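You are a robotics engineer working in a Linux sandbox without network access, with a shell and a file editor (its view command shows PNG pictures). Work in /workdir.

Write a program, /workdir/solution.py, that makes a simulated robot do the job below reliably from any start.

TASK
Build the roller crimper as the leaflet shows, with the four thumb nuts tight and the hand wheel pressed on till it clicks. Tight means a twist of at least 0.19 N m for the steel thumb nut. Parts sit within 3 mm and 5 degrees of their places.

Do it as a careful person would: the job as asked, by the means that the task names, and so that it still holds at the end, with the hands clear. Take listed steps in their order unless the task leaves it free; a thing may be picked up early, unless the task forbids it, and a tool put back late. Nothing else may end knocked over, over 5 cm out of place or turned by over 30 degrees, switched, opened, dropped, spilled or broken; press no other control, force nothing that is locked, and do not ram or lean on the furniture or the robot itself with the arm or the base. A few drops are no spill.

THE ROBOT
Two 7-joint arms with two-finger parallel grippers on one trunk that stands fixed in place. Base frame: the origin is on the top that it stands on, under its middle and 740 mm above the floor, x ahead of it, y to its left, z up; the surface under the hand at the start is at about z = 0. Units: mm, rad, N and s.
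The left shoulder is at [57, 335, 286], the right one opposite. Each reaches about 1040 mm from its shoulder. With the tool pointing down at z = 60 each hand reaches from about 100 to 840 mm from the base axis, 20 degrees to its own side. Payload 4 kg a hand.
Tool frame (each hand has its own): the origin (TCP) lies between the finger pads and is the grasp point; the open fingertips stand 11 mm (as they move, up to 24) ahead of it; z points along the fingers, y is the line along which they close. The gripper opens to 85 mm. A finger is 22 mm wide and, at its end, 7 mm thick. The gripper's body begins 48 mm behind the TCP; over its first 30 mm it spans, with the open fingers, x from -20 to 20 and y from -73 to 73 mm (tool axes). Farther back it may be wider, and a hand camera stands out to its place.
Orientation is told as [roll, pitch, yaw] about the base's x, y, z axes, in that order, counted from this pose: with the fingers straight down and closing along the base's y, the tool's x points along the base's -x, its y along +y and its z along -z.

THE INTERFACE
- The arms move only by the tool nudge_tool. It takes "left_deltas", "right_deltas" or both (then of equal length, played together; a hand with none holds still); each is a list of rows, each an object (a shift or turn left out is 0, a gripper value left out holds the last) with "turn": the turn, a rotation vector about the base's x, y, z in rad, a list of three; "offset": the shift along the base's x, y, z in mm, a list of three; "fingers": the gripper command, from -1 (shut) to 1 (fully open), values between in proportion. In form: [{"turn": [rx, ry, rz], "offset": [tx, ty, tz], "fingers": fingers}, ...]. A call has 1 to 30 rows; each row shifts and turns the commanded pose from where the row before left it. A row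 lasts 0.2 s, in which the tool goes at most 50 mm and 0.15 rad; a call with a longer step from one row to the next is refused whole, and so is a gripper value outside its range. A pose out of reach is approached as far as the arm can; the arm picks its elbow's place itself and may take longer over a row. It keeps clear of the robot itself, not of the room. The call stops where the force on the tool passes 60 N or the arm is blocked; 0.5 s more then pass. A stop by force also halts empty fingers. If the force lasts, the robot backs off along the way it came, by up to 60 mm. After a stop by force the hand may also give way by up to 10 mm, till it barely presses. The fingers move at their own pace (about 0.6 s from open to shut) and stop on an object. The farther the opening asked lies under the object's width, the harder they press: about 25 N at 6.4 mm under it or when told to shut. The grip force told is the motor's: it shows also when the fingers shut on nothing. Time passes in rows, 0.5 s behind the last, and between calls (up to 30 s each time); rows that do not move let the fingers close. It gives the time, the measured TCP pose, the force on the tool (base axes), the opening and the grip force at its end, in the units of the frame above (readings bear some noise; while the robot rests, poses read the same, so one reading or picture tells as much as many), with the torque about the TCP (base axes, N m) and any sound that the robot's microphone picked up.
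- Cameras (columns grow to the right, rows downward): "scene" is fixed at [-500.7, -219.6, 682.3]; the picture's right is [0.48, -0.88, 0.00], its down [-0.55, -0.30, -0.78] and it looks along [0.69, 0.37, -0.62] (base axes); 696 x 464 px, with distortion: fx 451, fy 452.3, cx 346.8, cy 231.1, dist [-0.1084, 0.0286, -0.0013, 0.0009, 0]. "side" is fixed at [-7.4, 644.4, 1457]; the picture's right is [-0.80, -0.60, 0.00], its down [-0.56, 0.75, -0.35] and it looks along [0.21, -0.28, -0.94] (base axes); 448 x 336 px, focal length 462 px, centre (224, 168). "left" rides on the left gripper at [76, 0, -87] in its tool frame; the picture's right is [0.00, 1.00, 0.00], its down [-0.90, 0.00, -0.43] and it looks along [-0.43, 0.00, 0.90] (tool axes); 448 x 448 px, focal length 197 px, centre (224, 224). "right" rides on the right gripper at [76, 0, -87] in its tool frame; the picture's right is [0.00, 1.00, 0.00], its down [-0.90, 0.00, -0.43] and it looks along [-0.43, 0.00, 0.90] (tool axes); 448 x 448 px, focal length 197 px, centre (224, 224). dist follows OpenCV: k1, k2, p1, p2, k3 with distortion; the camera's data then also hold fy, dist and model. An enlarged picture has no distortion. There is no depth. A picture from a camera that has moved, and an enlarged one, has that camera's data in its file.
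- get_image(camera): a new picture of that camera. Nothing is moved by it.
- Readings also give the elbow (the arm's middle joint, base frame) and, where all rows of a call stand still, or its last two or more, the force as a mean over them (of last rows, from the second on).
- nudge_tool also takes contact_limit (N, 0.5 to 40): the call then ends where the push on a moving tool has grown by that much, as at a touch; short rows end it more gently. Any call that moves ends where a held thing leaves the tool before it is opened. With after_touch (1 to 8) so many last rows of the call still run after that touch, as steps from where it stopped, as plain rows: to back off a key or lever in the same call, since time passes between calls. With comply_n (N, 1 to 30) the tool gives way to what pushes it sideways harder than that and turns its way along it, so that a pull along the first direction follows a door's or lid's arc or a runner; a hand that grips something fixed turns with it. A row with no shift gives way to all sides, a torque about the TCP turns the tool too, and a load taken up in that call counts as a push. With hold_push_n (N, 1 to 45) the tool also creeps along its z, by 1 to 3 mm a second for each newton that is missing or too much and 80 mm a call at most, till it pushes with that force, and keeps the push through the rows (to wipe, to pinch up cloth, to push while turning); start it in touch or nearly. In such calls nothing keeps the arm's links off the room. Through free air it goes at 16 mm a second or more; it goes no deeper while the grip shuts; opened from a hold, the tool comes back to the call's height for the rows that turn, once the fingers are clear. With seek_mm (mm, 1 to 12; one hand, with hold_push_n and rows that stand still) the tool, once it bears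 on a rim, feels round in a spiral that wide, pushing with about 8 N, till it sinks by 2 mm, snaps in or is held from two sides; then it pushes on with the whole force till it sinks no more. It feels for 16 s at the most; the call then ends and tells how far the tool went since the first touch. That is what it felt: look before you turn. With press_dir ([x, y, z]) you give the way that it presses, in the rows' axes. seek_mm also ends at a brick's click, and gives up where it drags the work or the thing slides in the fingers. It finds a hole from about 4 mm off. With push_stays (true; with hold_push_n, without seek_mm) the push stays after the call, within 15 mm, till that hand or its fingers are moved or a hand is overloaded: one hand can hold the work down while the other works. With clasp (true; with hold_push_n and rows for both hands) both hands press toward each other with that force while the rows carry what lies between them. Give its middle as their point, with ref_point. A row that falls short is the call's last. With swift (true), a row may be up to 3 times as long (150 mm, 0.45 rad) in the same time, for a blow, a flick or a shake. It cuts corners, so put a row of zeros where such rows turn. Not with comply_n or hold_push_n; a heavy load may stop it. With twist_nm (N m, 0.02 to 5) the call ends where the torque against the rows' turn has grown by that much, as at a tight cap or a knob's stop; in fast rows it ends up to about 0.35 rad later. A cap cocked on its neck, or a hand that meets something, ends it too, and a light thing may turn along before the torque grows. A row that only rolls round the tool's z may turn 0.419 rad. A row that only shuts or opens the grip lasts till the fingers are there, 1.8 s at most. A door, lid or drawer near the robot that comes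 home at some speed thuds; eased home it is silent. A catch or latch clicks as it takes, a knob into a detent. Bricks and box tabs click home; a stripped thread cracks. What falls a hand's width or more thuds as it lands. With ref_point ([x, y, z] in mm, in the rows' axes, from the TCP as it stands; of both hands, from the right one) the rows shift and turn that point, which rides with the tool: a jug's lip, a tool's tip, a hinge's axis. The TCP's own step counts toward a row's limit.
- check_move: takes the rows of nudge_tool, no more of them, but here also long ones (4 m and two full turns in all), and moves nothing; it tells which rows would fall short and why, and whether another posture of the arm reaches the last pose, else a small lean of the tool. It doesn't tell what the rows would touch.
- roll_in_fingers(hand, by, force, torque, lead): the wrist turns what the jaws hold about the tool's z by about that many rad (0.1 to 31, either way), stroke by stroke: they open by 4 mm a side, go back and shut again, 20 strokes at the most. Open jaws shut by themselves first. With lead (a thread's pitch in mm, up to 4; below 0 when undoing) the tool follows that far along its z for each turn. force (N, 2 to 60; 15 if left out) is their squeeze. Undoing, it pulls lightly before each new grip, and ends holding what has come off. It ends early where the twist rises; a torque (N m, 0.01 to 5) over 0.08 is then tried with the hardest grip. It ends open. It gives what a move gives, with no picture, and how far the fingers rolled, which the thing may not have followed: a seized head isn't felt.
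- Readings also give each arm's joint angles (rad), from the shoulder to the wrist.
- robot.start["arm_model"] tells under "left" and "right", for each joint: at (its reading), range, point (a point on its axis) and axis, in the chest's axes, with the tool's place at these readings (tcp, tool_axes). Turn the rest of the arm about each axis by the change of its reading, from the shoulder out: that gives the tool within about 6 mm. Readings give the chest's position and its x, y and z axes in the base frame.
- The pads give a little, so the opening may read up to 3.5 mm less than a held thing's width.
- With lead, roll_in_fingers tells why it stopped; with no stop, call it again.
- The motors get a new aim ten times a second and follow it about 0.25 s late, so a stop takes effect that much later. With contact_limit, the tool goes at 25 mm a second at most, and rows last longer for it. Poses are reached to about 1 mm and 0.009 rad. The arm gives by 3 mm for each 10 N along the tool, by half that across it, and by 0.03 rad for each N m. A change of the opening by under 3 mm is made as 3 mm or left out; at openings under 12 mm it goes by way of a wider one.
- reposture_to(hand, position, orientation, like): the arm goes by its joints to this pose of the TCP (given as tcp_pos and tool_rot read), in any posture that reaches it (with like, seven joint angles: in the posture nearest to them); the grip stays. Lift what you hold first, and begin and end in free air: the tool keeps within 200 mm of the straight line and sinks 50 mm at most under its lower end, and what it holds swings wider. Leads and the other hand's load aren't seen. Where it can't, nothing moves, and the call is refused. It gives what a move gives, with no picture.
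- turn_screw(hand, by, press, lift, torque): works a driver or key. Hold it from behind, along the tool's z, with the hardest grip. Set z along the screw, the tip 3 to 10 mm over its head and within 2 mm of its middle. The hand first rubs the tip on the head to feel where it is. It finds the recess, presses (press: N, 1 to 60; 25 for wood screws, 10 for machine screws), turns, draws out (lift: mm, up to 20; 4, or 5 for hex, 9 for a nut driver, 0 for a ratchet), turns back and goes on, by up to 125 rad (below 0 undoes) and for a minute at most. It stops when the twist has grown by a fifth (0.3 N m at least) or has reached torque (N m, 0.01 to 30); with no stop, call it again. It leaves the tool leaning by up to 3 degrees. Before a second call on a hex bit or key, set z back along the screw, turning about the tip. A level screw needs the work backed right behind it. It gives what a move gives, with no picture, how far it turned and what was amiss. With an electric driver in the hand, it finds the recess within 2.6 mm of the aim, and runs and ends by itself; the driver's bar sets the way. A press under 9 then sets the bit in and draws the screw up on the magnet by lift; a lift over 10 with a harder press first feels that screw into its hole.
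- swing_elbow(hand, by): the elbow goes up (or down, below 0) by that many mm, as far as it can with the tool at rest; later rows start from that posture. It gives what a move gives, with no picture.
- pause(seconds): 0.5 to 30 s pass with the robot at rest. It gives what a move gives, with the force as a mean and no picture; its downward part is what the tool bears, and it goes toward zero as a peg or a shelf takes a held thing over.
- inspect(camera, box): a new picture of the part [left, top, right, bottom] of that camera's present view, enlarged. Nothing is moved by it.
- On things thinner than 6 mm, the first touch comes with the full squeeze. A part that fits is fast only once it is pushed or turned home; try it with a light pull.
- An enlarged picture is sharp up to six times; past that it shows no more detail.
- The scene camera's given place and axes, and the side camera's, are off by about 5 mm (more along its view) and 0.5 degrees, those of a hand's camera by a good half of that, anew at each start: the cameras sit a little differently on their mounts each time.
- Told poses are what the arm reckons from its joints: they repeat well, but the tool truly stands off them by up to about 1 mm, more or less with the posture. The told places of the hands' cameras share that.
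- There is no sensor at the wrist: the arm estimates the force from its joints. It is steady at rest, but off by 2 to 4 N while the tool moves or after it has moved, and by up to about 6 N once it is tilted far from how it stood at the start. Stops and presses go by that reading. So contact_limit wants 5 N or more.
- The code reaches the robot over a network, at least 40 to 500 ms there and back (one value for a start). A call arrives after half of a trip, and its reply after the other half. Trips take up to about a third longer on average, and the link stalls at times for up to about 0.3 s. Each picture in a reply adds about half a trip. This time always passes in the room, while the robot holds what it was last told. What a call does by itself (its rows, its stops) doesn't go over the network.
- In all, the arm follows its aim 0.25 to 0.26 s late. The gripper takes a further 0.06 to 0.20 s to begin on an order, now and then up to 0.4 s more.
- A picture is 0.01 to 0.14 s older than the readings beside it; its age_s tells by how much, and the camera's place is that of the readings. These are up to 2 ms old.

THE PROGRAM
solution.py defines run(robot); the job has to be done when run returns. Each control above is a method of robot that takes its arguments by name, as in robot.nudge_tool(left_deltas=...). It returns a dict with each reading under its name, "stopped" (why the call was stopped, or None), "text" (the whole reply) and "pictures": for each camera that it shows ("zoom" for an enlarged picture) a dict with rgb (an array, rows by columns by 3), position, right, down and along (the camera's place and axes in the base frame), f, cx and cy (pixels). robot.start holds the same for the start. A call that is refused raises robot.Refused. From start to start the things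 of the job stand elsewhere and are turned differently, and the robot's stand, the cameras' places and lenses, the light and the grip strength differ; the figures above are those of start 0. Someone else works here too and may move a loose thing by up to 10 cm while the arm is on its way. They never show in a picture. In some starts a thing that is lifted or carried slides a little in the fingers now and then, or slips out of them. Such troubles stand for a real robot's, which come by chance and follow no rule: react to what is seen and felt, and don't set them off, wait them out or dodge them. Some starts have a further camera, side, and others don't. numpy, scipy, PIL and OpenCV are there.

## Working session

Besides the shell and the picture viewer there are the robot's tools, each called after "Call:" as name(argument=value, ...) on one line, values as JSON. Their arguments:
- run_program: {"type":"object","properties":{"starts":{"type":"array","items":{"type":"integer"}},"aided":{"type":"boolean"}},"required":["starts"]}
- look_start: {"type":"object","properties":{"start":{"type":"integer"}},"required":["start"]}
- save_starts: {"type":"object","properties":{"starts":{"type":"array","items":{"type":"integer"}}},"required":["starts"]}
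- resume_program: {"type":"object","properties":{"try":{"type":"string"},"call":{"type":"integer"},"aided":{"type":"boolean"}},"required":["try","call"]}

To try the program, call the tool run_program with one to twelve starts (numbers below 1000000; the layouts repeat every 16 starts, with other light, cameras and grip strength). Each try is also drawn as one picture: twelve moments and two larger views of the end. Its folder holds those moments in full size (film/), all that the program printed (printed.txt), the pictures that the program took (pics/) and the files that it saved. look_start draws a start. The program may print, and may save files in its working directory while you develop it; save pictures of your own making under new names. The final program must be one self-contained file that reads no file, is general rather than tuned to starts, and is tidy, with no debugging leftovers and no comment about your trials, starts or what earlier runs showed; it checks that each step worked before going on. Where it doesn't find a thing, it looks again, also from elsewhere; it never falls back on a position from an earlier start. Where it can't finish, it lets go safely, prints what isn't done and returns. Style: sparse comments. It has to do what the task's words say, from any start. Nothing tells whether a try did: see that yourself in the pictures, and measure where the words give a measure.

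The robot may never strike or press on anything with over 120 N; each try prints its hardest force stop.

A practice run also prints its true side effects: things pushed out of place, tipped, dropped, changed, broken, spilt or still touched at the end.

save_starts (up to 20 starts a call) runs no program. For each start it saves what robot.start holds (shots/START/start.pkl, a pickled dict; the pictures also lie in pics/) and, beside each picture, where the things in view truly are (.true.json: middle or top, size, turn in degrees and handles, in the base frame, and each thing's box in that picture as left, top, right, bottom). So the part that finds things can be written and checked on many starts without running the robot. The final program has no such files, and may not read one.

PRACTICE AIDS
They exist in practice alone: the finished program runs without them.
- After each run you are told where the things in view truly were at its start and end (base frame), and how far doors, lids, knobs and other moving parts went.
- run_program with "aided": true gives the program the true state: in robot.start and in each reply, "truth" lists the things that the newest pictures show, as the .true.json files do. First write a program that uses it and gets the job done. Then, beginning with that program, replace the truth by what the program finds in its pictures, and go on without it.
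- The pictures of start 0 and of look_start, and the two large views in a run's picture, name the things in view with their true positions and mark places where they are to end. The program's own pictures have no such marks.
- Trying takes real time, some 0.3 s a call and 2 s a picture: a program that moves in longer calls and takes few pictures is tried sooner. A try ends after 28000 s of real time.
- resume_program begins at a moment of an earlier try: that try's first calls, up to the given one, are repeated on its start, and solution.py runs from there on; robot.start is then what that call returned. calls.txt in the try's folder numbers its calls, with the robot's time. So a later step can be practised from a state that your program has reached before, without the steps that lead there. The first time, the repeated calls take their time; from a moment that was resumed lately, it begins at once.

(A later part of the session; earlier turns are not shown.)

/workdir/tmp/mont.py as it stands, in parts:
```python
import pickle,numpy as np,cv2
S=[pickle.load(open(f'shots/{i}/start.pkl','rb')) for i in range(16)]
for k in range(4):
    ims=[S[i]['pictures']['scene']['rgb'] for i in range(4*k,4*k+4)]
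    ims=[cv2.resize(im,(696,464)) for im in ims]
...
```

View /workdir/tmp/a.png

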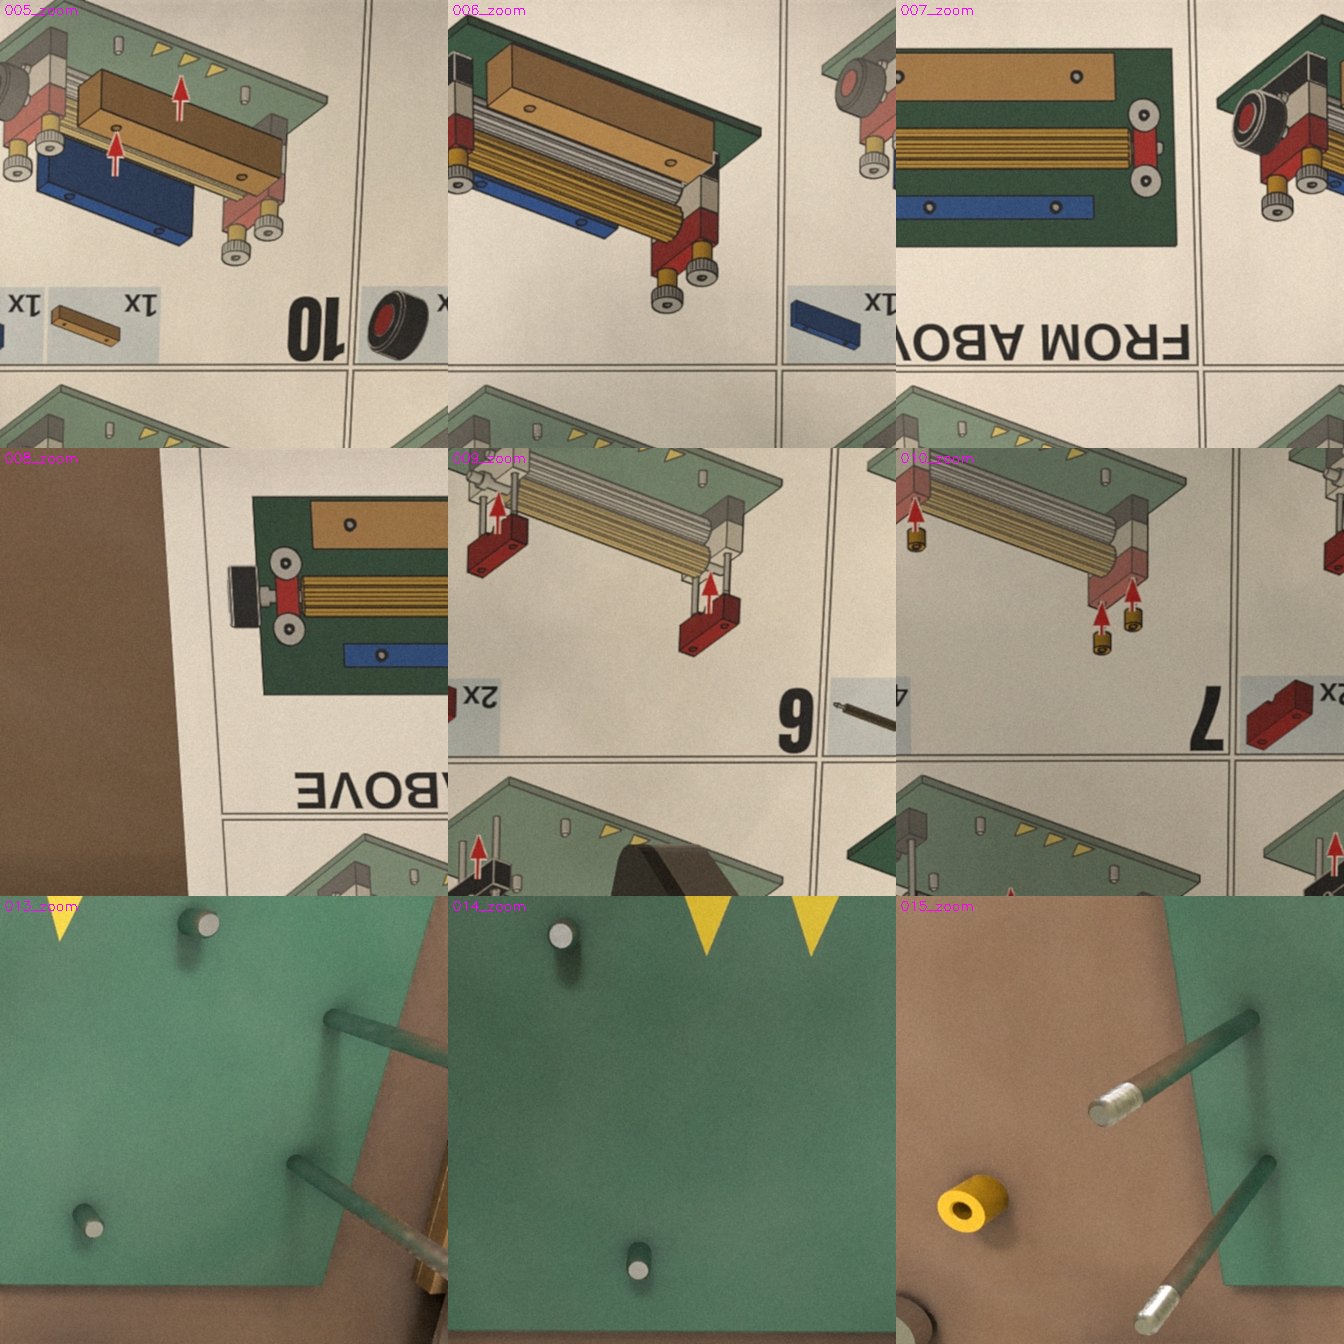

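View /workdir/tmp/b.png

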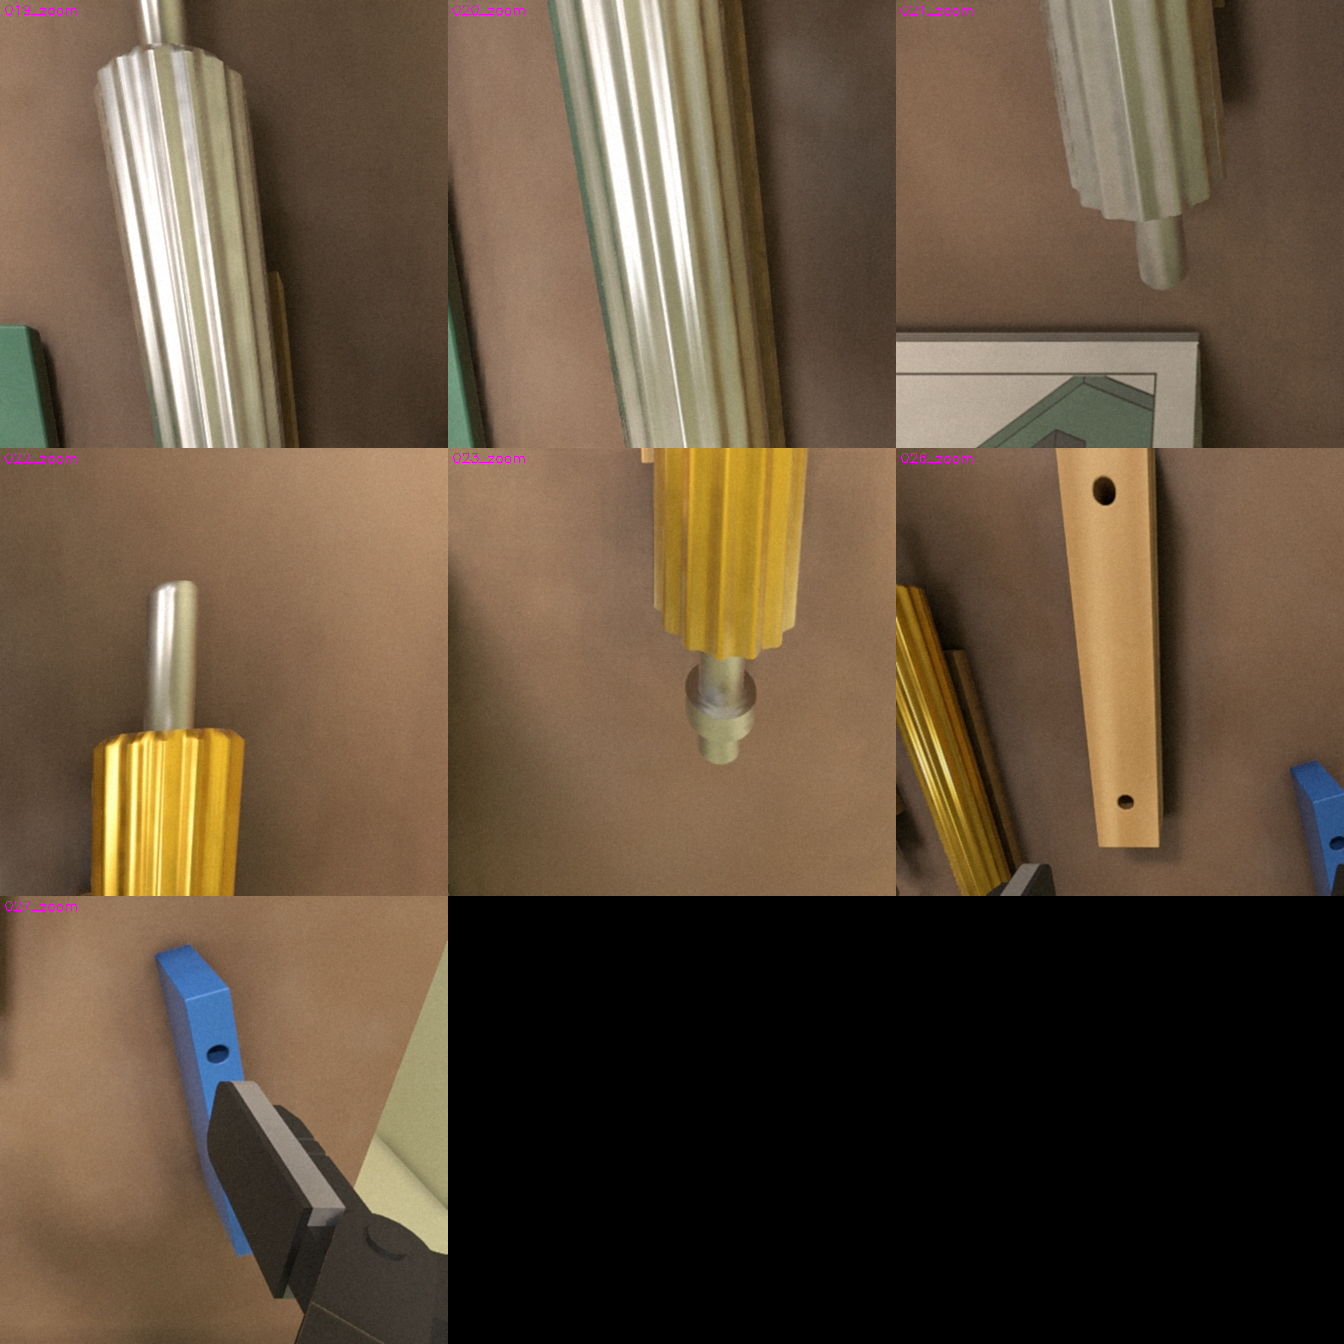

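View /workdir/tmp/c.png

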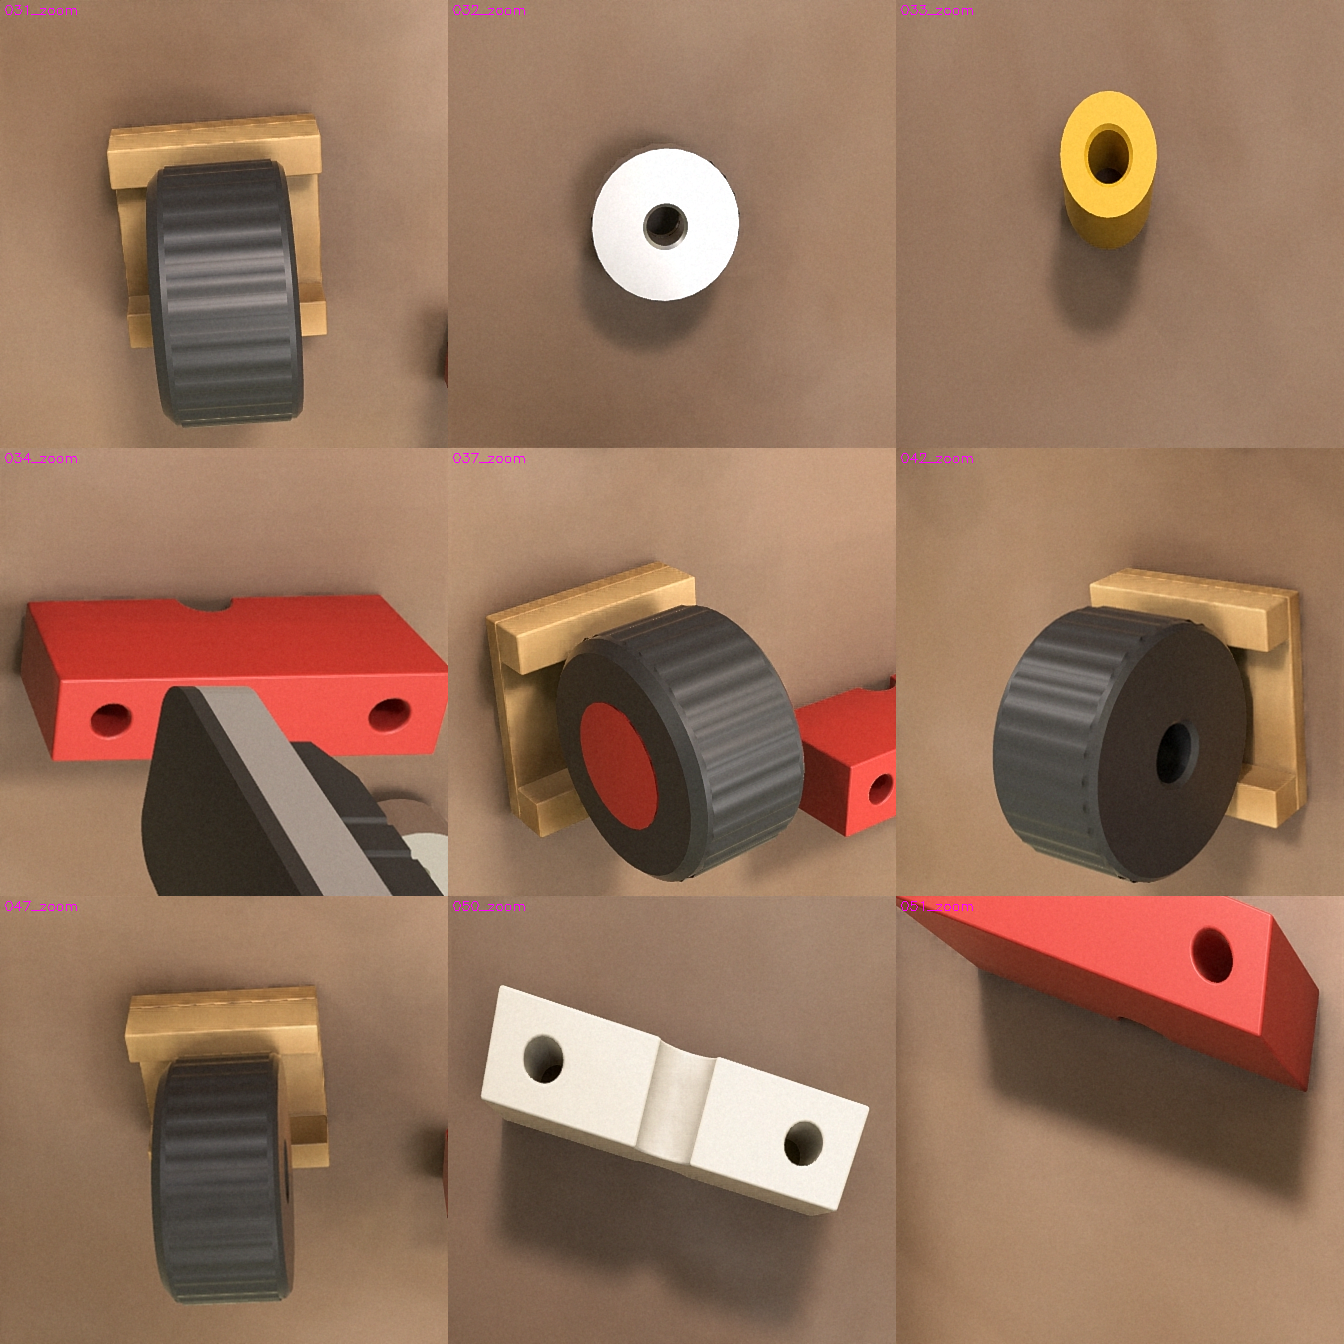

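```bash
cd /workdir; cat > tmp/dev.py <<'E'
import numpy as np,cv2,json,pickle
def load(path):
    c=json.load(open(path[:-4]+'.json')); c={k:(np.array(v) if isinstance(v,list) else v) for k,v in c.items()}
    c['rgb']=cv2.imread(path)[...,::-1].copy(); return c
def proj(c,P):
    d=np.asarray(P,float)-c['position']; w=d@c['along']; x=d@c['right']/w; y=d@c['down']/w
    if 'dist' in c:
        k1,k2,p1,p2,k3=c['dist']; r=x*x+y*y; g=1+k1*r+k2*r*r+k3*r**3
        x,y=x*g+2*p1*x*y+p2*(r+2*x*x),y*g+p1*(r+2*y*y)+2*p2*x*y
    u=c['cx']+c['f']*x; v=c['cy']+c.get('fy',c['f'])*y
    return np.stack([np.where(w>0,u,-1e4),np.where(w>0,v,-1e4)],-1)
def ray(c,u,v):
    d=c['along']+c['right']*(u-c['cx'])/c['f']+c['down']*(v-c['cy'])/c.get('fy',c['f']); return d
def onz(c,u,v,z):
    d=ray(c,u,v); return c['position']+d*(z-c['position'][2])/d[2]
def ortho(c,x0,x1,y0,y1,z,s):
    X,Y=np.meshgrid(np.arange(x1,x0,-s),np.arange(y1,y0,-s),indexing='ij')
    uv=proj(c,np.stack([X,Y,X*0+z],-1)).astype(np.float32)-.5
    return cv2.remap(c['rgb'],uv[...,0],uv[...,1],cv2.INTER_LINEAR)
E
cat > tmp/lay.py <<'E'
import sys; sys.path.insert(0,'tmp')
from dev import *
ims=[]
for i in range(16):
    s=pickle.load(open(f'shots/{i}/start.pkl','rb'))
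    T=json.load(open(f'shots/{i}/pics/000_scene.true.json'))['things']
    im=ortho(s['pictures']['scene'],-300,900,-850,850,0,3.8)
    px=lambda p:(int((850-p[1])/3.8),int((900-p[0])/3.8))
    for t in T: cv2.circle(im,px(t['centre']),3,(255,0,255),1)
    for p in ([60,330],[60,-330],[0,0]): cv2.circle(im,px(p),12,(0,255,255),1)
    cv2.putText(im,str(i),(5,20),0,.7,(255,0,0),2)
    ims.append(im)
    near=[(t['name'][:6],[int(v) for v in t['centre'][:2]],int(min(np.hypot(t['centre'][0]-p[0],t['centre'][1]-p[1]) for p in ([60,330],[60,-330]))),int(np.hypot(*t['centre'][:2]))) for t in T]
    print(i,[n for n in near if n[2]<190 or n[3]<150], 'rollers',[(t['yaw'],t['tilt']) for t in T if 'roller' in t['name']], set(t['tilt'] for t in T if 'roller' not in t['name']), set(tuple(t['size']) for t in T)-set(tuple(t['size']) for t in json.load(open(f'shots/0/pics/000_scene.true.json'))['things']))
cv2.imwrite('tmp/a.png',np.vstack([np.hstack(ims[i:i+4]) for i in range(0,16,4)])[...,::-1])
E
python3 tmp/lay.py
```

```text
0 [('lower ', [84, 67], 264, 107), ('bearin', [56, -150], 180, 160), ('spring', [22, 163], 171, 164), ('spring', [37, -245], 88, 247), ('spring', [-53, -183], 185, 190), ('spring', [95, -37], 295, 101), ('steel ', [-96, 0], 365, 96), ('steel ', [-72, 105], 260, 127)] rollers [(-135.0, 90), (-133.0, 90)] {0} set()
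1 [('bearin', [95, -236], 100, 254), ('spring', [221, -267], 172, 346)] rollers [(-86.0, 90), (-87.0, 90)] {0} set()
2 [('double', [242, -327], 182, 406), ('steel ', [111, -170], 167, 203)] rollers [(-86.0, 90), (-87.0, 90)] {0} set()
3 [('lower ', [163, -280], 114, 323), ('lower ', [113, -30], 304, 116), ('bearin', [133, -181], 165, 224), ('spring', [60, -260], 70, 266), ('depth ', [113, 496], 174, 508), ('steel ', [36, -177], 154, 180)] rollers [(-98.0, 90), (-93.0, 90)] {0} set()
4 [('lower ', [132, -208], 141, 246), ('spring', [165, -306], 107, 347)] rollers [(-90.0, 90), (-88.0, 90)] {0} set()
5 [('double', [206, -332], 146, 390)] rollers [(-93.0, 90), (-91.0, 90)] {0} set()
6 [('lower ', [185, 238], 155, 301), ('double', [106, -172], 164, 202), ('bearin', [-118, -45], 336, 126), ('steel ', [4, 173], 166, 173), ('steel ', [83, -92], 239, 123)] rollers [(-137.0, 90), (-139.0, 90)] {0} set()
7 [('lower ', [132, 245], 111, 278), ('double', [4, -113], 224, 113), ('bearin', [174, -328], 114, 371), ('steel ', [234, -370], 178, 437)] rollers [(-90.0, 90), (-93.0, 90)] {0} set()
8 [('lower ', [82, -123], 208, 147), ('spring', [-66, -371], 132, 376), ('feed t', [224, 258], 179, 341), ('depth ', [201, 392], 154, 440), ('steel ', [160, -421], 135, 450), ('steel ', [96, -247], 90, 265)] rollers [(-83.0, 90), (-93.0, 90)] {0} set()
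9 [('bearin', [192, -219], 172, 291), ('steel ', [164, -322], 104, 361)] rollers [(-94.0, 90), (-90.0, 90)] {0} set()
10 [('double', [68, -112], 218, 131), ('spring', [229, -288], 174, 367)] rollers [(-82.0, 90), (-95.0, 90)] {0} set()
11 [('lower ', [146, 205], 151, 251), ('steel ', [207, -252], 166, 326), ('steel ', [66, -188], 142, 199)] rollers [(-84.0, 90), (-87.0, 90)] {0} set()
12 [('spring', [205, -283], 152, 349)] rollers [(-92.0, 90), (-90.0, 90)] {0} set()
13 [('lower ', [165, 293], 111, 336), ('bearin', [15, -109], 225, 110), ('bearin', [95, -145], 188, 173)] rollers [(-90.0, 90), (-97.0, 90)] {0} set()
14 [('bearin', [80, -220], 111, 234)] rollers [(-91.0, 90), (-88.0, 90)] {0} set()
15 [] rollers [(-91.0, 90), (-89.0, 90)] {0} set()
```

View /workdir/tmp/a.png

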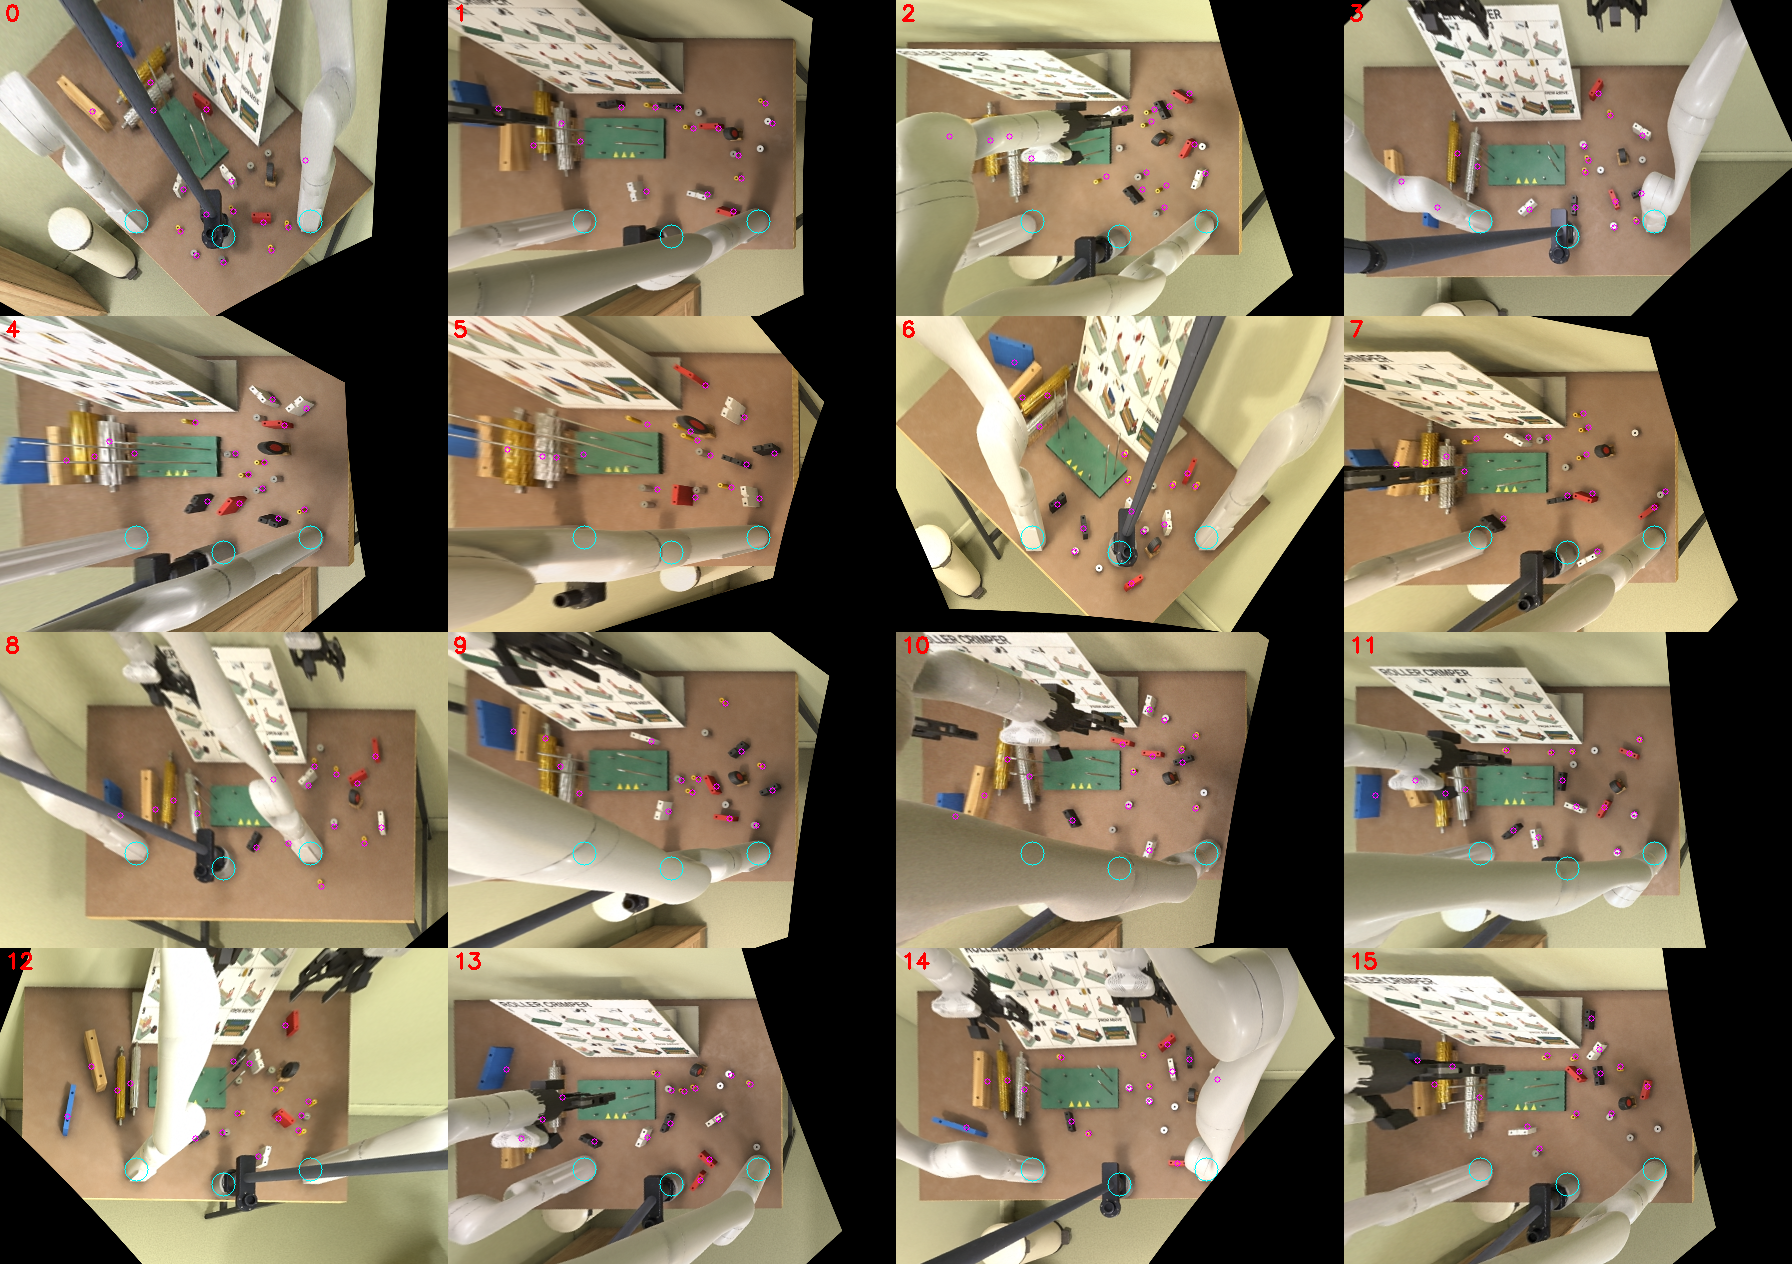

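```bash
cd /workdir; cat > solution.py <<'E'
import numpy as np, cv2, json, pickle, time
from scipy.spatial.transform import Rotation as Ro
def rot(rpy): return Ro.from_euler('xyz',rpy).as_matrix()
def run(robot):
    st=dict(robot.start)
    def show(h,r,tag=''):
        print(tag,h,r['time_s'],r['stopped'],r[h+'_tcp_pos'],r[h+'_tool_rot'],r[h+'_joint angles'],'F',r[h+'_wrist_force'],r[h+'_grip_width'],r[h+'_grip_force']); st.update(r)
    def rows(h,p,rpy):
        p0=np.array(st[h+'_tcp_pos']); Ra=rot(st[h+'_tool_rot']); rv=Ro.from_matrix(rot(rpy)@Ra.T).as_rotvec()
        d=np.array(p)-p0
        n=int(max(np.linalg.norm(d)/40,np.linalg.norm(rv)/.12))+1
        return {h+'_deltas':[dict(offset=list(d/n),turn=list(rv/n))]*n}
    def go(h,p,rpy): show(h,robot.nudge_tool(**rows(h,p,rpy)),'go')
    def nd(h,rs,**k):
        r=robot.nudge_tool(**{h+'_deltas':rs},**k); show(h,r,str(rs[0])+str(len(rs))); return r
    def chk(h,p,rpy):
        r=robot.check_move(**rows(h,p,rpy)); print('CHECK',h,p,rpy,[k for k in r],r['text'])
    chk('right',[300,-100,200],[0,0,-1])
    chk('right',[100,-37,30],[0,0,0])
    chk('right',[100,-330,30],[0,0,0])
    chk('right',[20,0,60],[0,0,0])
    chk('right',[511,430,269],[0,0,0])
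    chk('right',[372,-54,327],[0,0,2])
    def rp(h,p,rpy,like=None):
        try:
            t=time.time()
            r=robot.reposture_to(hand=h,position=p,orientation=rpy,**({'like':like} if like else {})); show(h,r,'repost'); print(r['text'][:300].split('left_tcp')[0],time.time()-t)
        except robot.Refused as e: print('REFUSED',e)
    rp('right',[300,-100,200],[0,0,-1.57])
    rp('right',[300,-100,200],[0,0,2.5])
    rp('right',[330,-420,200],[0,0,-1.57])
    rp('right',[-200,-420,200],[0,0,1.57])
    rp('right',[330,-420,200],[0,0,-1.57])
    rp('right',[300,-50,200],[0,0,-1.57],[1.3,.5,-.8,1.9,.4,.8,1.0])
    nd('right',[dict(offset=[0,0,-10])]*5)
    nd('right',[dict(offset=[0,0,10])]*5)
    rp('right',[300,-100,200],[0,0,-1.57],[.75,.3,0,1.9,0,.8,1.0])
    go('right',[300,-100,60],[0,0,-1.57])
    for d in ([.3,0,0],[.3,0,0],[.3,0,0],[-.3,0,0],[-.3,0,0],[-.3,0,0],[0,1,0],[0,-1,0],[0,-1,0],[0,0,-.5],[0,0,-.5],[0,0,0],[0,0,0]):
        nd('right',[dict(offset=d)])
    for a in (.004,.004,-.004,-.004): nd('right',[dict(turn=[0,0,a])])
    for f in (1,.5,0,-.3,-.6,-1):
        nd('right',[dict(fingers=f)])
        r=nd('right',[dict(offset=[0,0,-2.5])]*24,contact_limit=5)
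        if f==1: print(r['text'])
        r=robot.pause(seconds=.5); show('right',r,'pause')
        nd('right',[dict(offset=[0,0,0])])
        nd('right',[dict(offset=[0,0,20])])
    # push on the plate's edge
    go('right',[350,-70,50],[0,0,-1.57])
    go('right',[350,-70,27],[0,0,-1.57])
    r=nd('right',[dict(offset=[0,2,0])]*25,contact_limit=30); print(r['text'])
    nd('right',[dict(offset=[0,-20,0])])
    nd('right',[dict(offset=[0,0,40])]*3)
    robot.get_image(camera='scene')
E
```

```text
(no output)
```

Call:
run_program(starts=[1])

```text
start 1: the program ran to its end; ended at 103 s after 69 calls; force stops 0; side effects: none; picture: runs/005_start1/film.png
truly, at the start (base frame, mm): lower bearing block middle [493.0, 192.0, 13.0], turned -171.0 degrees; lower bearing block middle [487.0, -26.0, 13.0], turned -2.0 degrees; plain roller middle [364.0, 346.0, 23.0], turned -86.0 degrees; double bearing block middle [160.0, -135.0, 15.0], turned 165.0 degrees; double bearing block middle [173.0, 96.0, 15.0], turned 105.0 degrees; drive roller middle [432.0, 420.0, 23.0], turned -87.0 degrees; bearing cap middle [95.0, -236.0, 14.0], turned 163.0 degrees; bearing cap middle [412.0, -176.0, 14.0], turned 1.0 degrees; spring bush middle [410.0, -81.0, 8.0], turned 32.0 degrees; spring bush middle [221.0, -267.0, 8.0], turned 122.0 degrees; spring bush middle [491.0, 61.0, 8.0], turned 50.0 degrees; spring bush middle [508.0, -356.0, 8.0], turned 9.0 degrees; feed table middle [349.0, 525.0, 20.0], turned 179.0 degrees; depth stop middle [487.0, 658.0, 26.0], turned 18.0 degrees; steel thumb nut middle [310.0, -255.0, 7.0], turned 159.0 degrees; steel thumb nut middle [432.0, -382.0, 7.0], turned -37.0 degrees
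truly, at the end (base frame, mm): lower bearing block middle [493.0, 192.0, 13.0], turned -171.0 degrees; lower bearing block middle [487.0, -26.0, 13.0], turned -2.0 degrees; plain roller middle [364.0, 346.0, 23.0], turned -86.0 degrees; double bearing block middle [160.0, -135.0, 15.0], turned 165.0 degrees; double bearing block middle [173.0, 96.0, 15.0], turned 105.0 degrees; drive roller middle [432.0, 420.0, 23.0], turned -87.0 degrees; bearing cap middle [95.0, -236.0, 14.0], turned 163.0 degrees; bearing cap middle [412.0, -176.0, 14.0], turned 1.0 degrees; spring bush middle [410.0, -81.0, 8.0], turned 32.0 degrees; spring bush middle [221.0, -267.0, 8.0], turned 122.0 degrees; spring bush middle [491.0, 61.0, 8.0], turned 50.0 degrees; spring bush middle [508.0, -356.0, 8.0], turned 9.0 degrees; feed table middle [349.0, 525.0, 20.0], turned 179.0 degrees; depth stop middle [487.0, 658.0, 26.0], turned 18.0 degrees; steel thumb nut middle [310.0, -255.0, 7.0], turned 159.0 degrees; steel thumb nut middle [432.0, -382.0, 7.0], turned -37.0 degrees
row's line, as far along as the tool got [299.9, -101.2, 24.0] [0.002, 0.0, -1.573] [0.778, 0.599, 0.026, 2.239, -0.044, 0.304, 0.853] F [-0.7, -0.1, 3.0] 0.0 25.0
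pause right 92.8 None [299.9, -101.2, 24.0] [0.002, 0.0, -1.573] [0.778, 0.599, 0.026, 2.239, -0.044, 0.304, 0.853] F [-0.8, -0.2, 2.7] 0.0 25.9
{'offset': [0, 0, 0]}1 right 93.6 None [299.9, -101.2, 24.0] [0.002, 0.0, -1.573] [0.778, 0.599, 0.026, 2.239, -0.044, 0.304, 0.853] F [-0.8, -0.2, 2.7] 0.0 26.3
{'offset': [0, 0, 20]}1 right 94.4 None [299.5, -100.5, 43.7] [0.002, 0.0, -1.573] [0.784, 0.541, 0.03, 2.229, -0.038, 0.37, 0.846] F [-0.3, -0.4, -0.1] 0.0 25.6
go right 95.6 None [350.4, -70.4, 50.2] [-0.002, -0.002, -1.574] [0.744, 0.595, 0.024, 2.035, -0.026, 0.513, 0.867] F [-1.2, -1.9, 0.7] 0.0 25.5
go right 96.5 None [349.8, -70.3, 26.8] [-0.002, -0.003, -1.564] [0.742, 0.651, 0.019, 2.047, -0.023, 0.447, 0.869] F [-0.5, -1.4, 1.3] 0.0 25.5
{'offset': [0, 2, 0]}25 right 100.7 stopped in row 18 (right hand): the force on the tool changed by as much as was asked; the commanded pose now lies on the row's line, as far along as the tool got [350.7, -47.6, 30.5] [0.007, 0.07, -1.559] [0.698, 0.646, -0.045, 2.046, -0.052, 0.4, 0.895] F [-0.9, -1.3, 1.3] 0.0 25.3
time_s: 100.7
left_tcp_pos: [511.7, 438.6, 269.5]
left_tool_rot: [0.0, 0.0, -0.002]
left_wrist_force: [-0.3, -0.2, 0.2]
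left_ft_torque: [0.09, -0.1, 0.0]
left_grip_width: 85.1
left_grip_force: 0.1
left_joint angles: [0.302, 0.482, 0.846, 1.494, -0.367, 1.33, -2.564]
left_elbow: [253.0, 277.9, 655.9]
right_tcp_pos: [350.7, -47.6, 30.5]
right_tool_rot: [0.007, 0.07, -1.559]
right_wrist_force: [-0.9, -1.3, 1.3]
right_ft_torque: [0.07, -0.21, -0.15]
right_grip_width: 0.0
right_grip_force: 25.3
right_joint angles: [0.698, 0.646, -0.045, 2.046, -0.052, 0.4, 0.895]
right_elbow: [257.1, -170.9, 622.0]
right joints allow a turn about the tool's z of: [5.061, -3.316]
chest position: [-0.2, 0.1, 285.8]
chest axes: [[1.0, 0.0, 0.0], [0.0, 1.0, 0.0], [0.0, 0.0, 1.0]]
stopped in row 18 (right hand): the force on the tool changed by as much as was asked; the commanded pose now lies on the row's line, as far along as the tool got
{'offset': [0, -20, 0]}1 right 101.5 None [350.6, -66.8, 29.5] [0.005, 0.061, -1.559] [0.663, 0.635, -0.049, 2.084, -0.04, 0.38, 0.92] F [-0.2, 0.6, 0.8] 0.0 25.6
{'offset': [0, 0, 40]}3 right 102.8 None [350.8, -67.6, 150.3] [0.008, 0.063, -1.561] [0.648, 0.372, -0.063, 1.97, -0.028, 0.752, 0.894] F [0.3, -1.1, 0.9] 0.0 26.2
```

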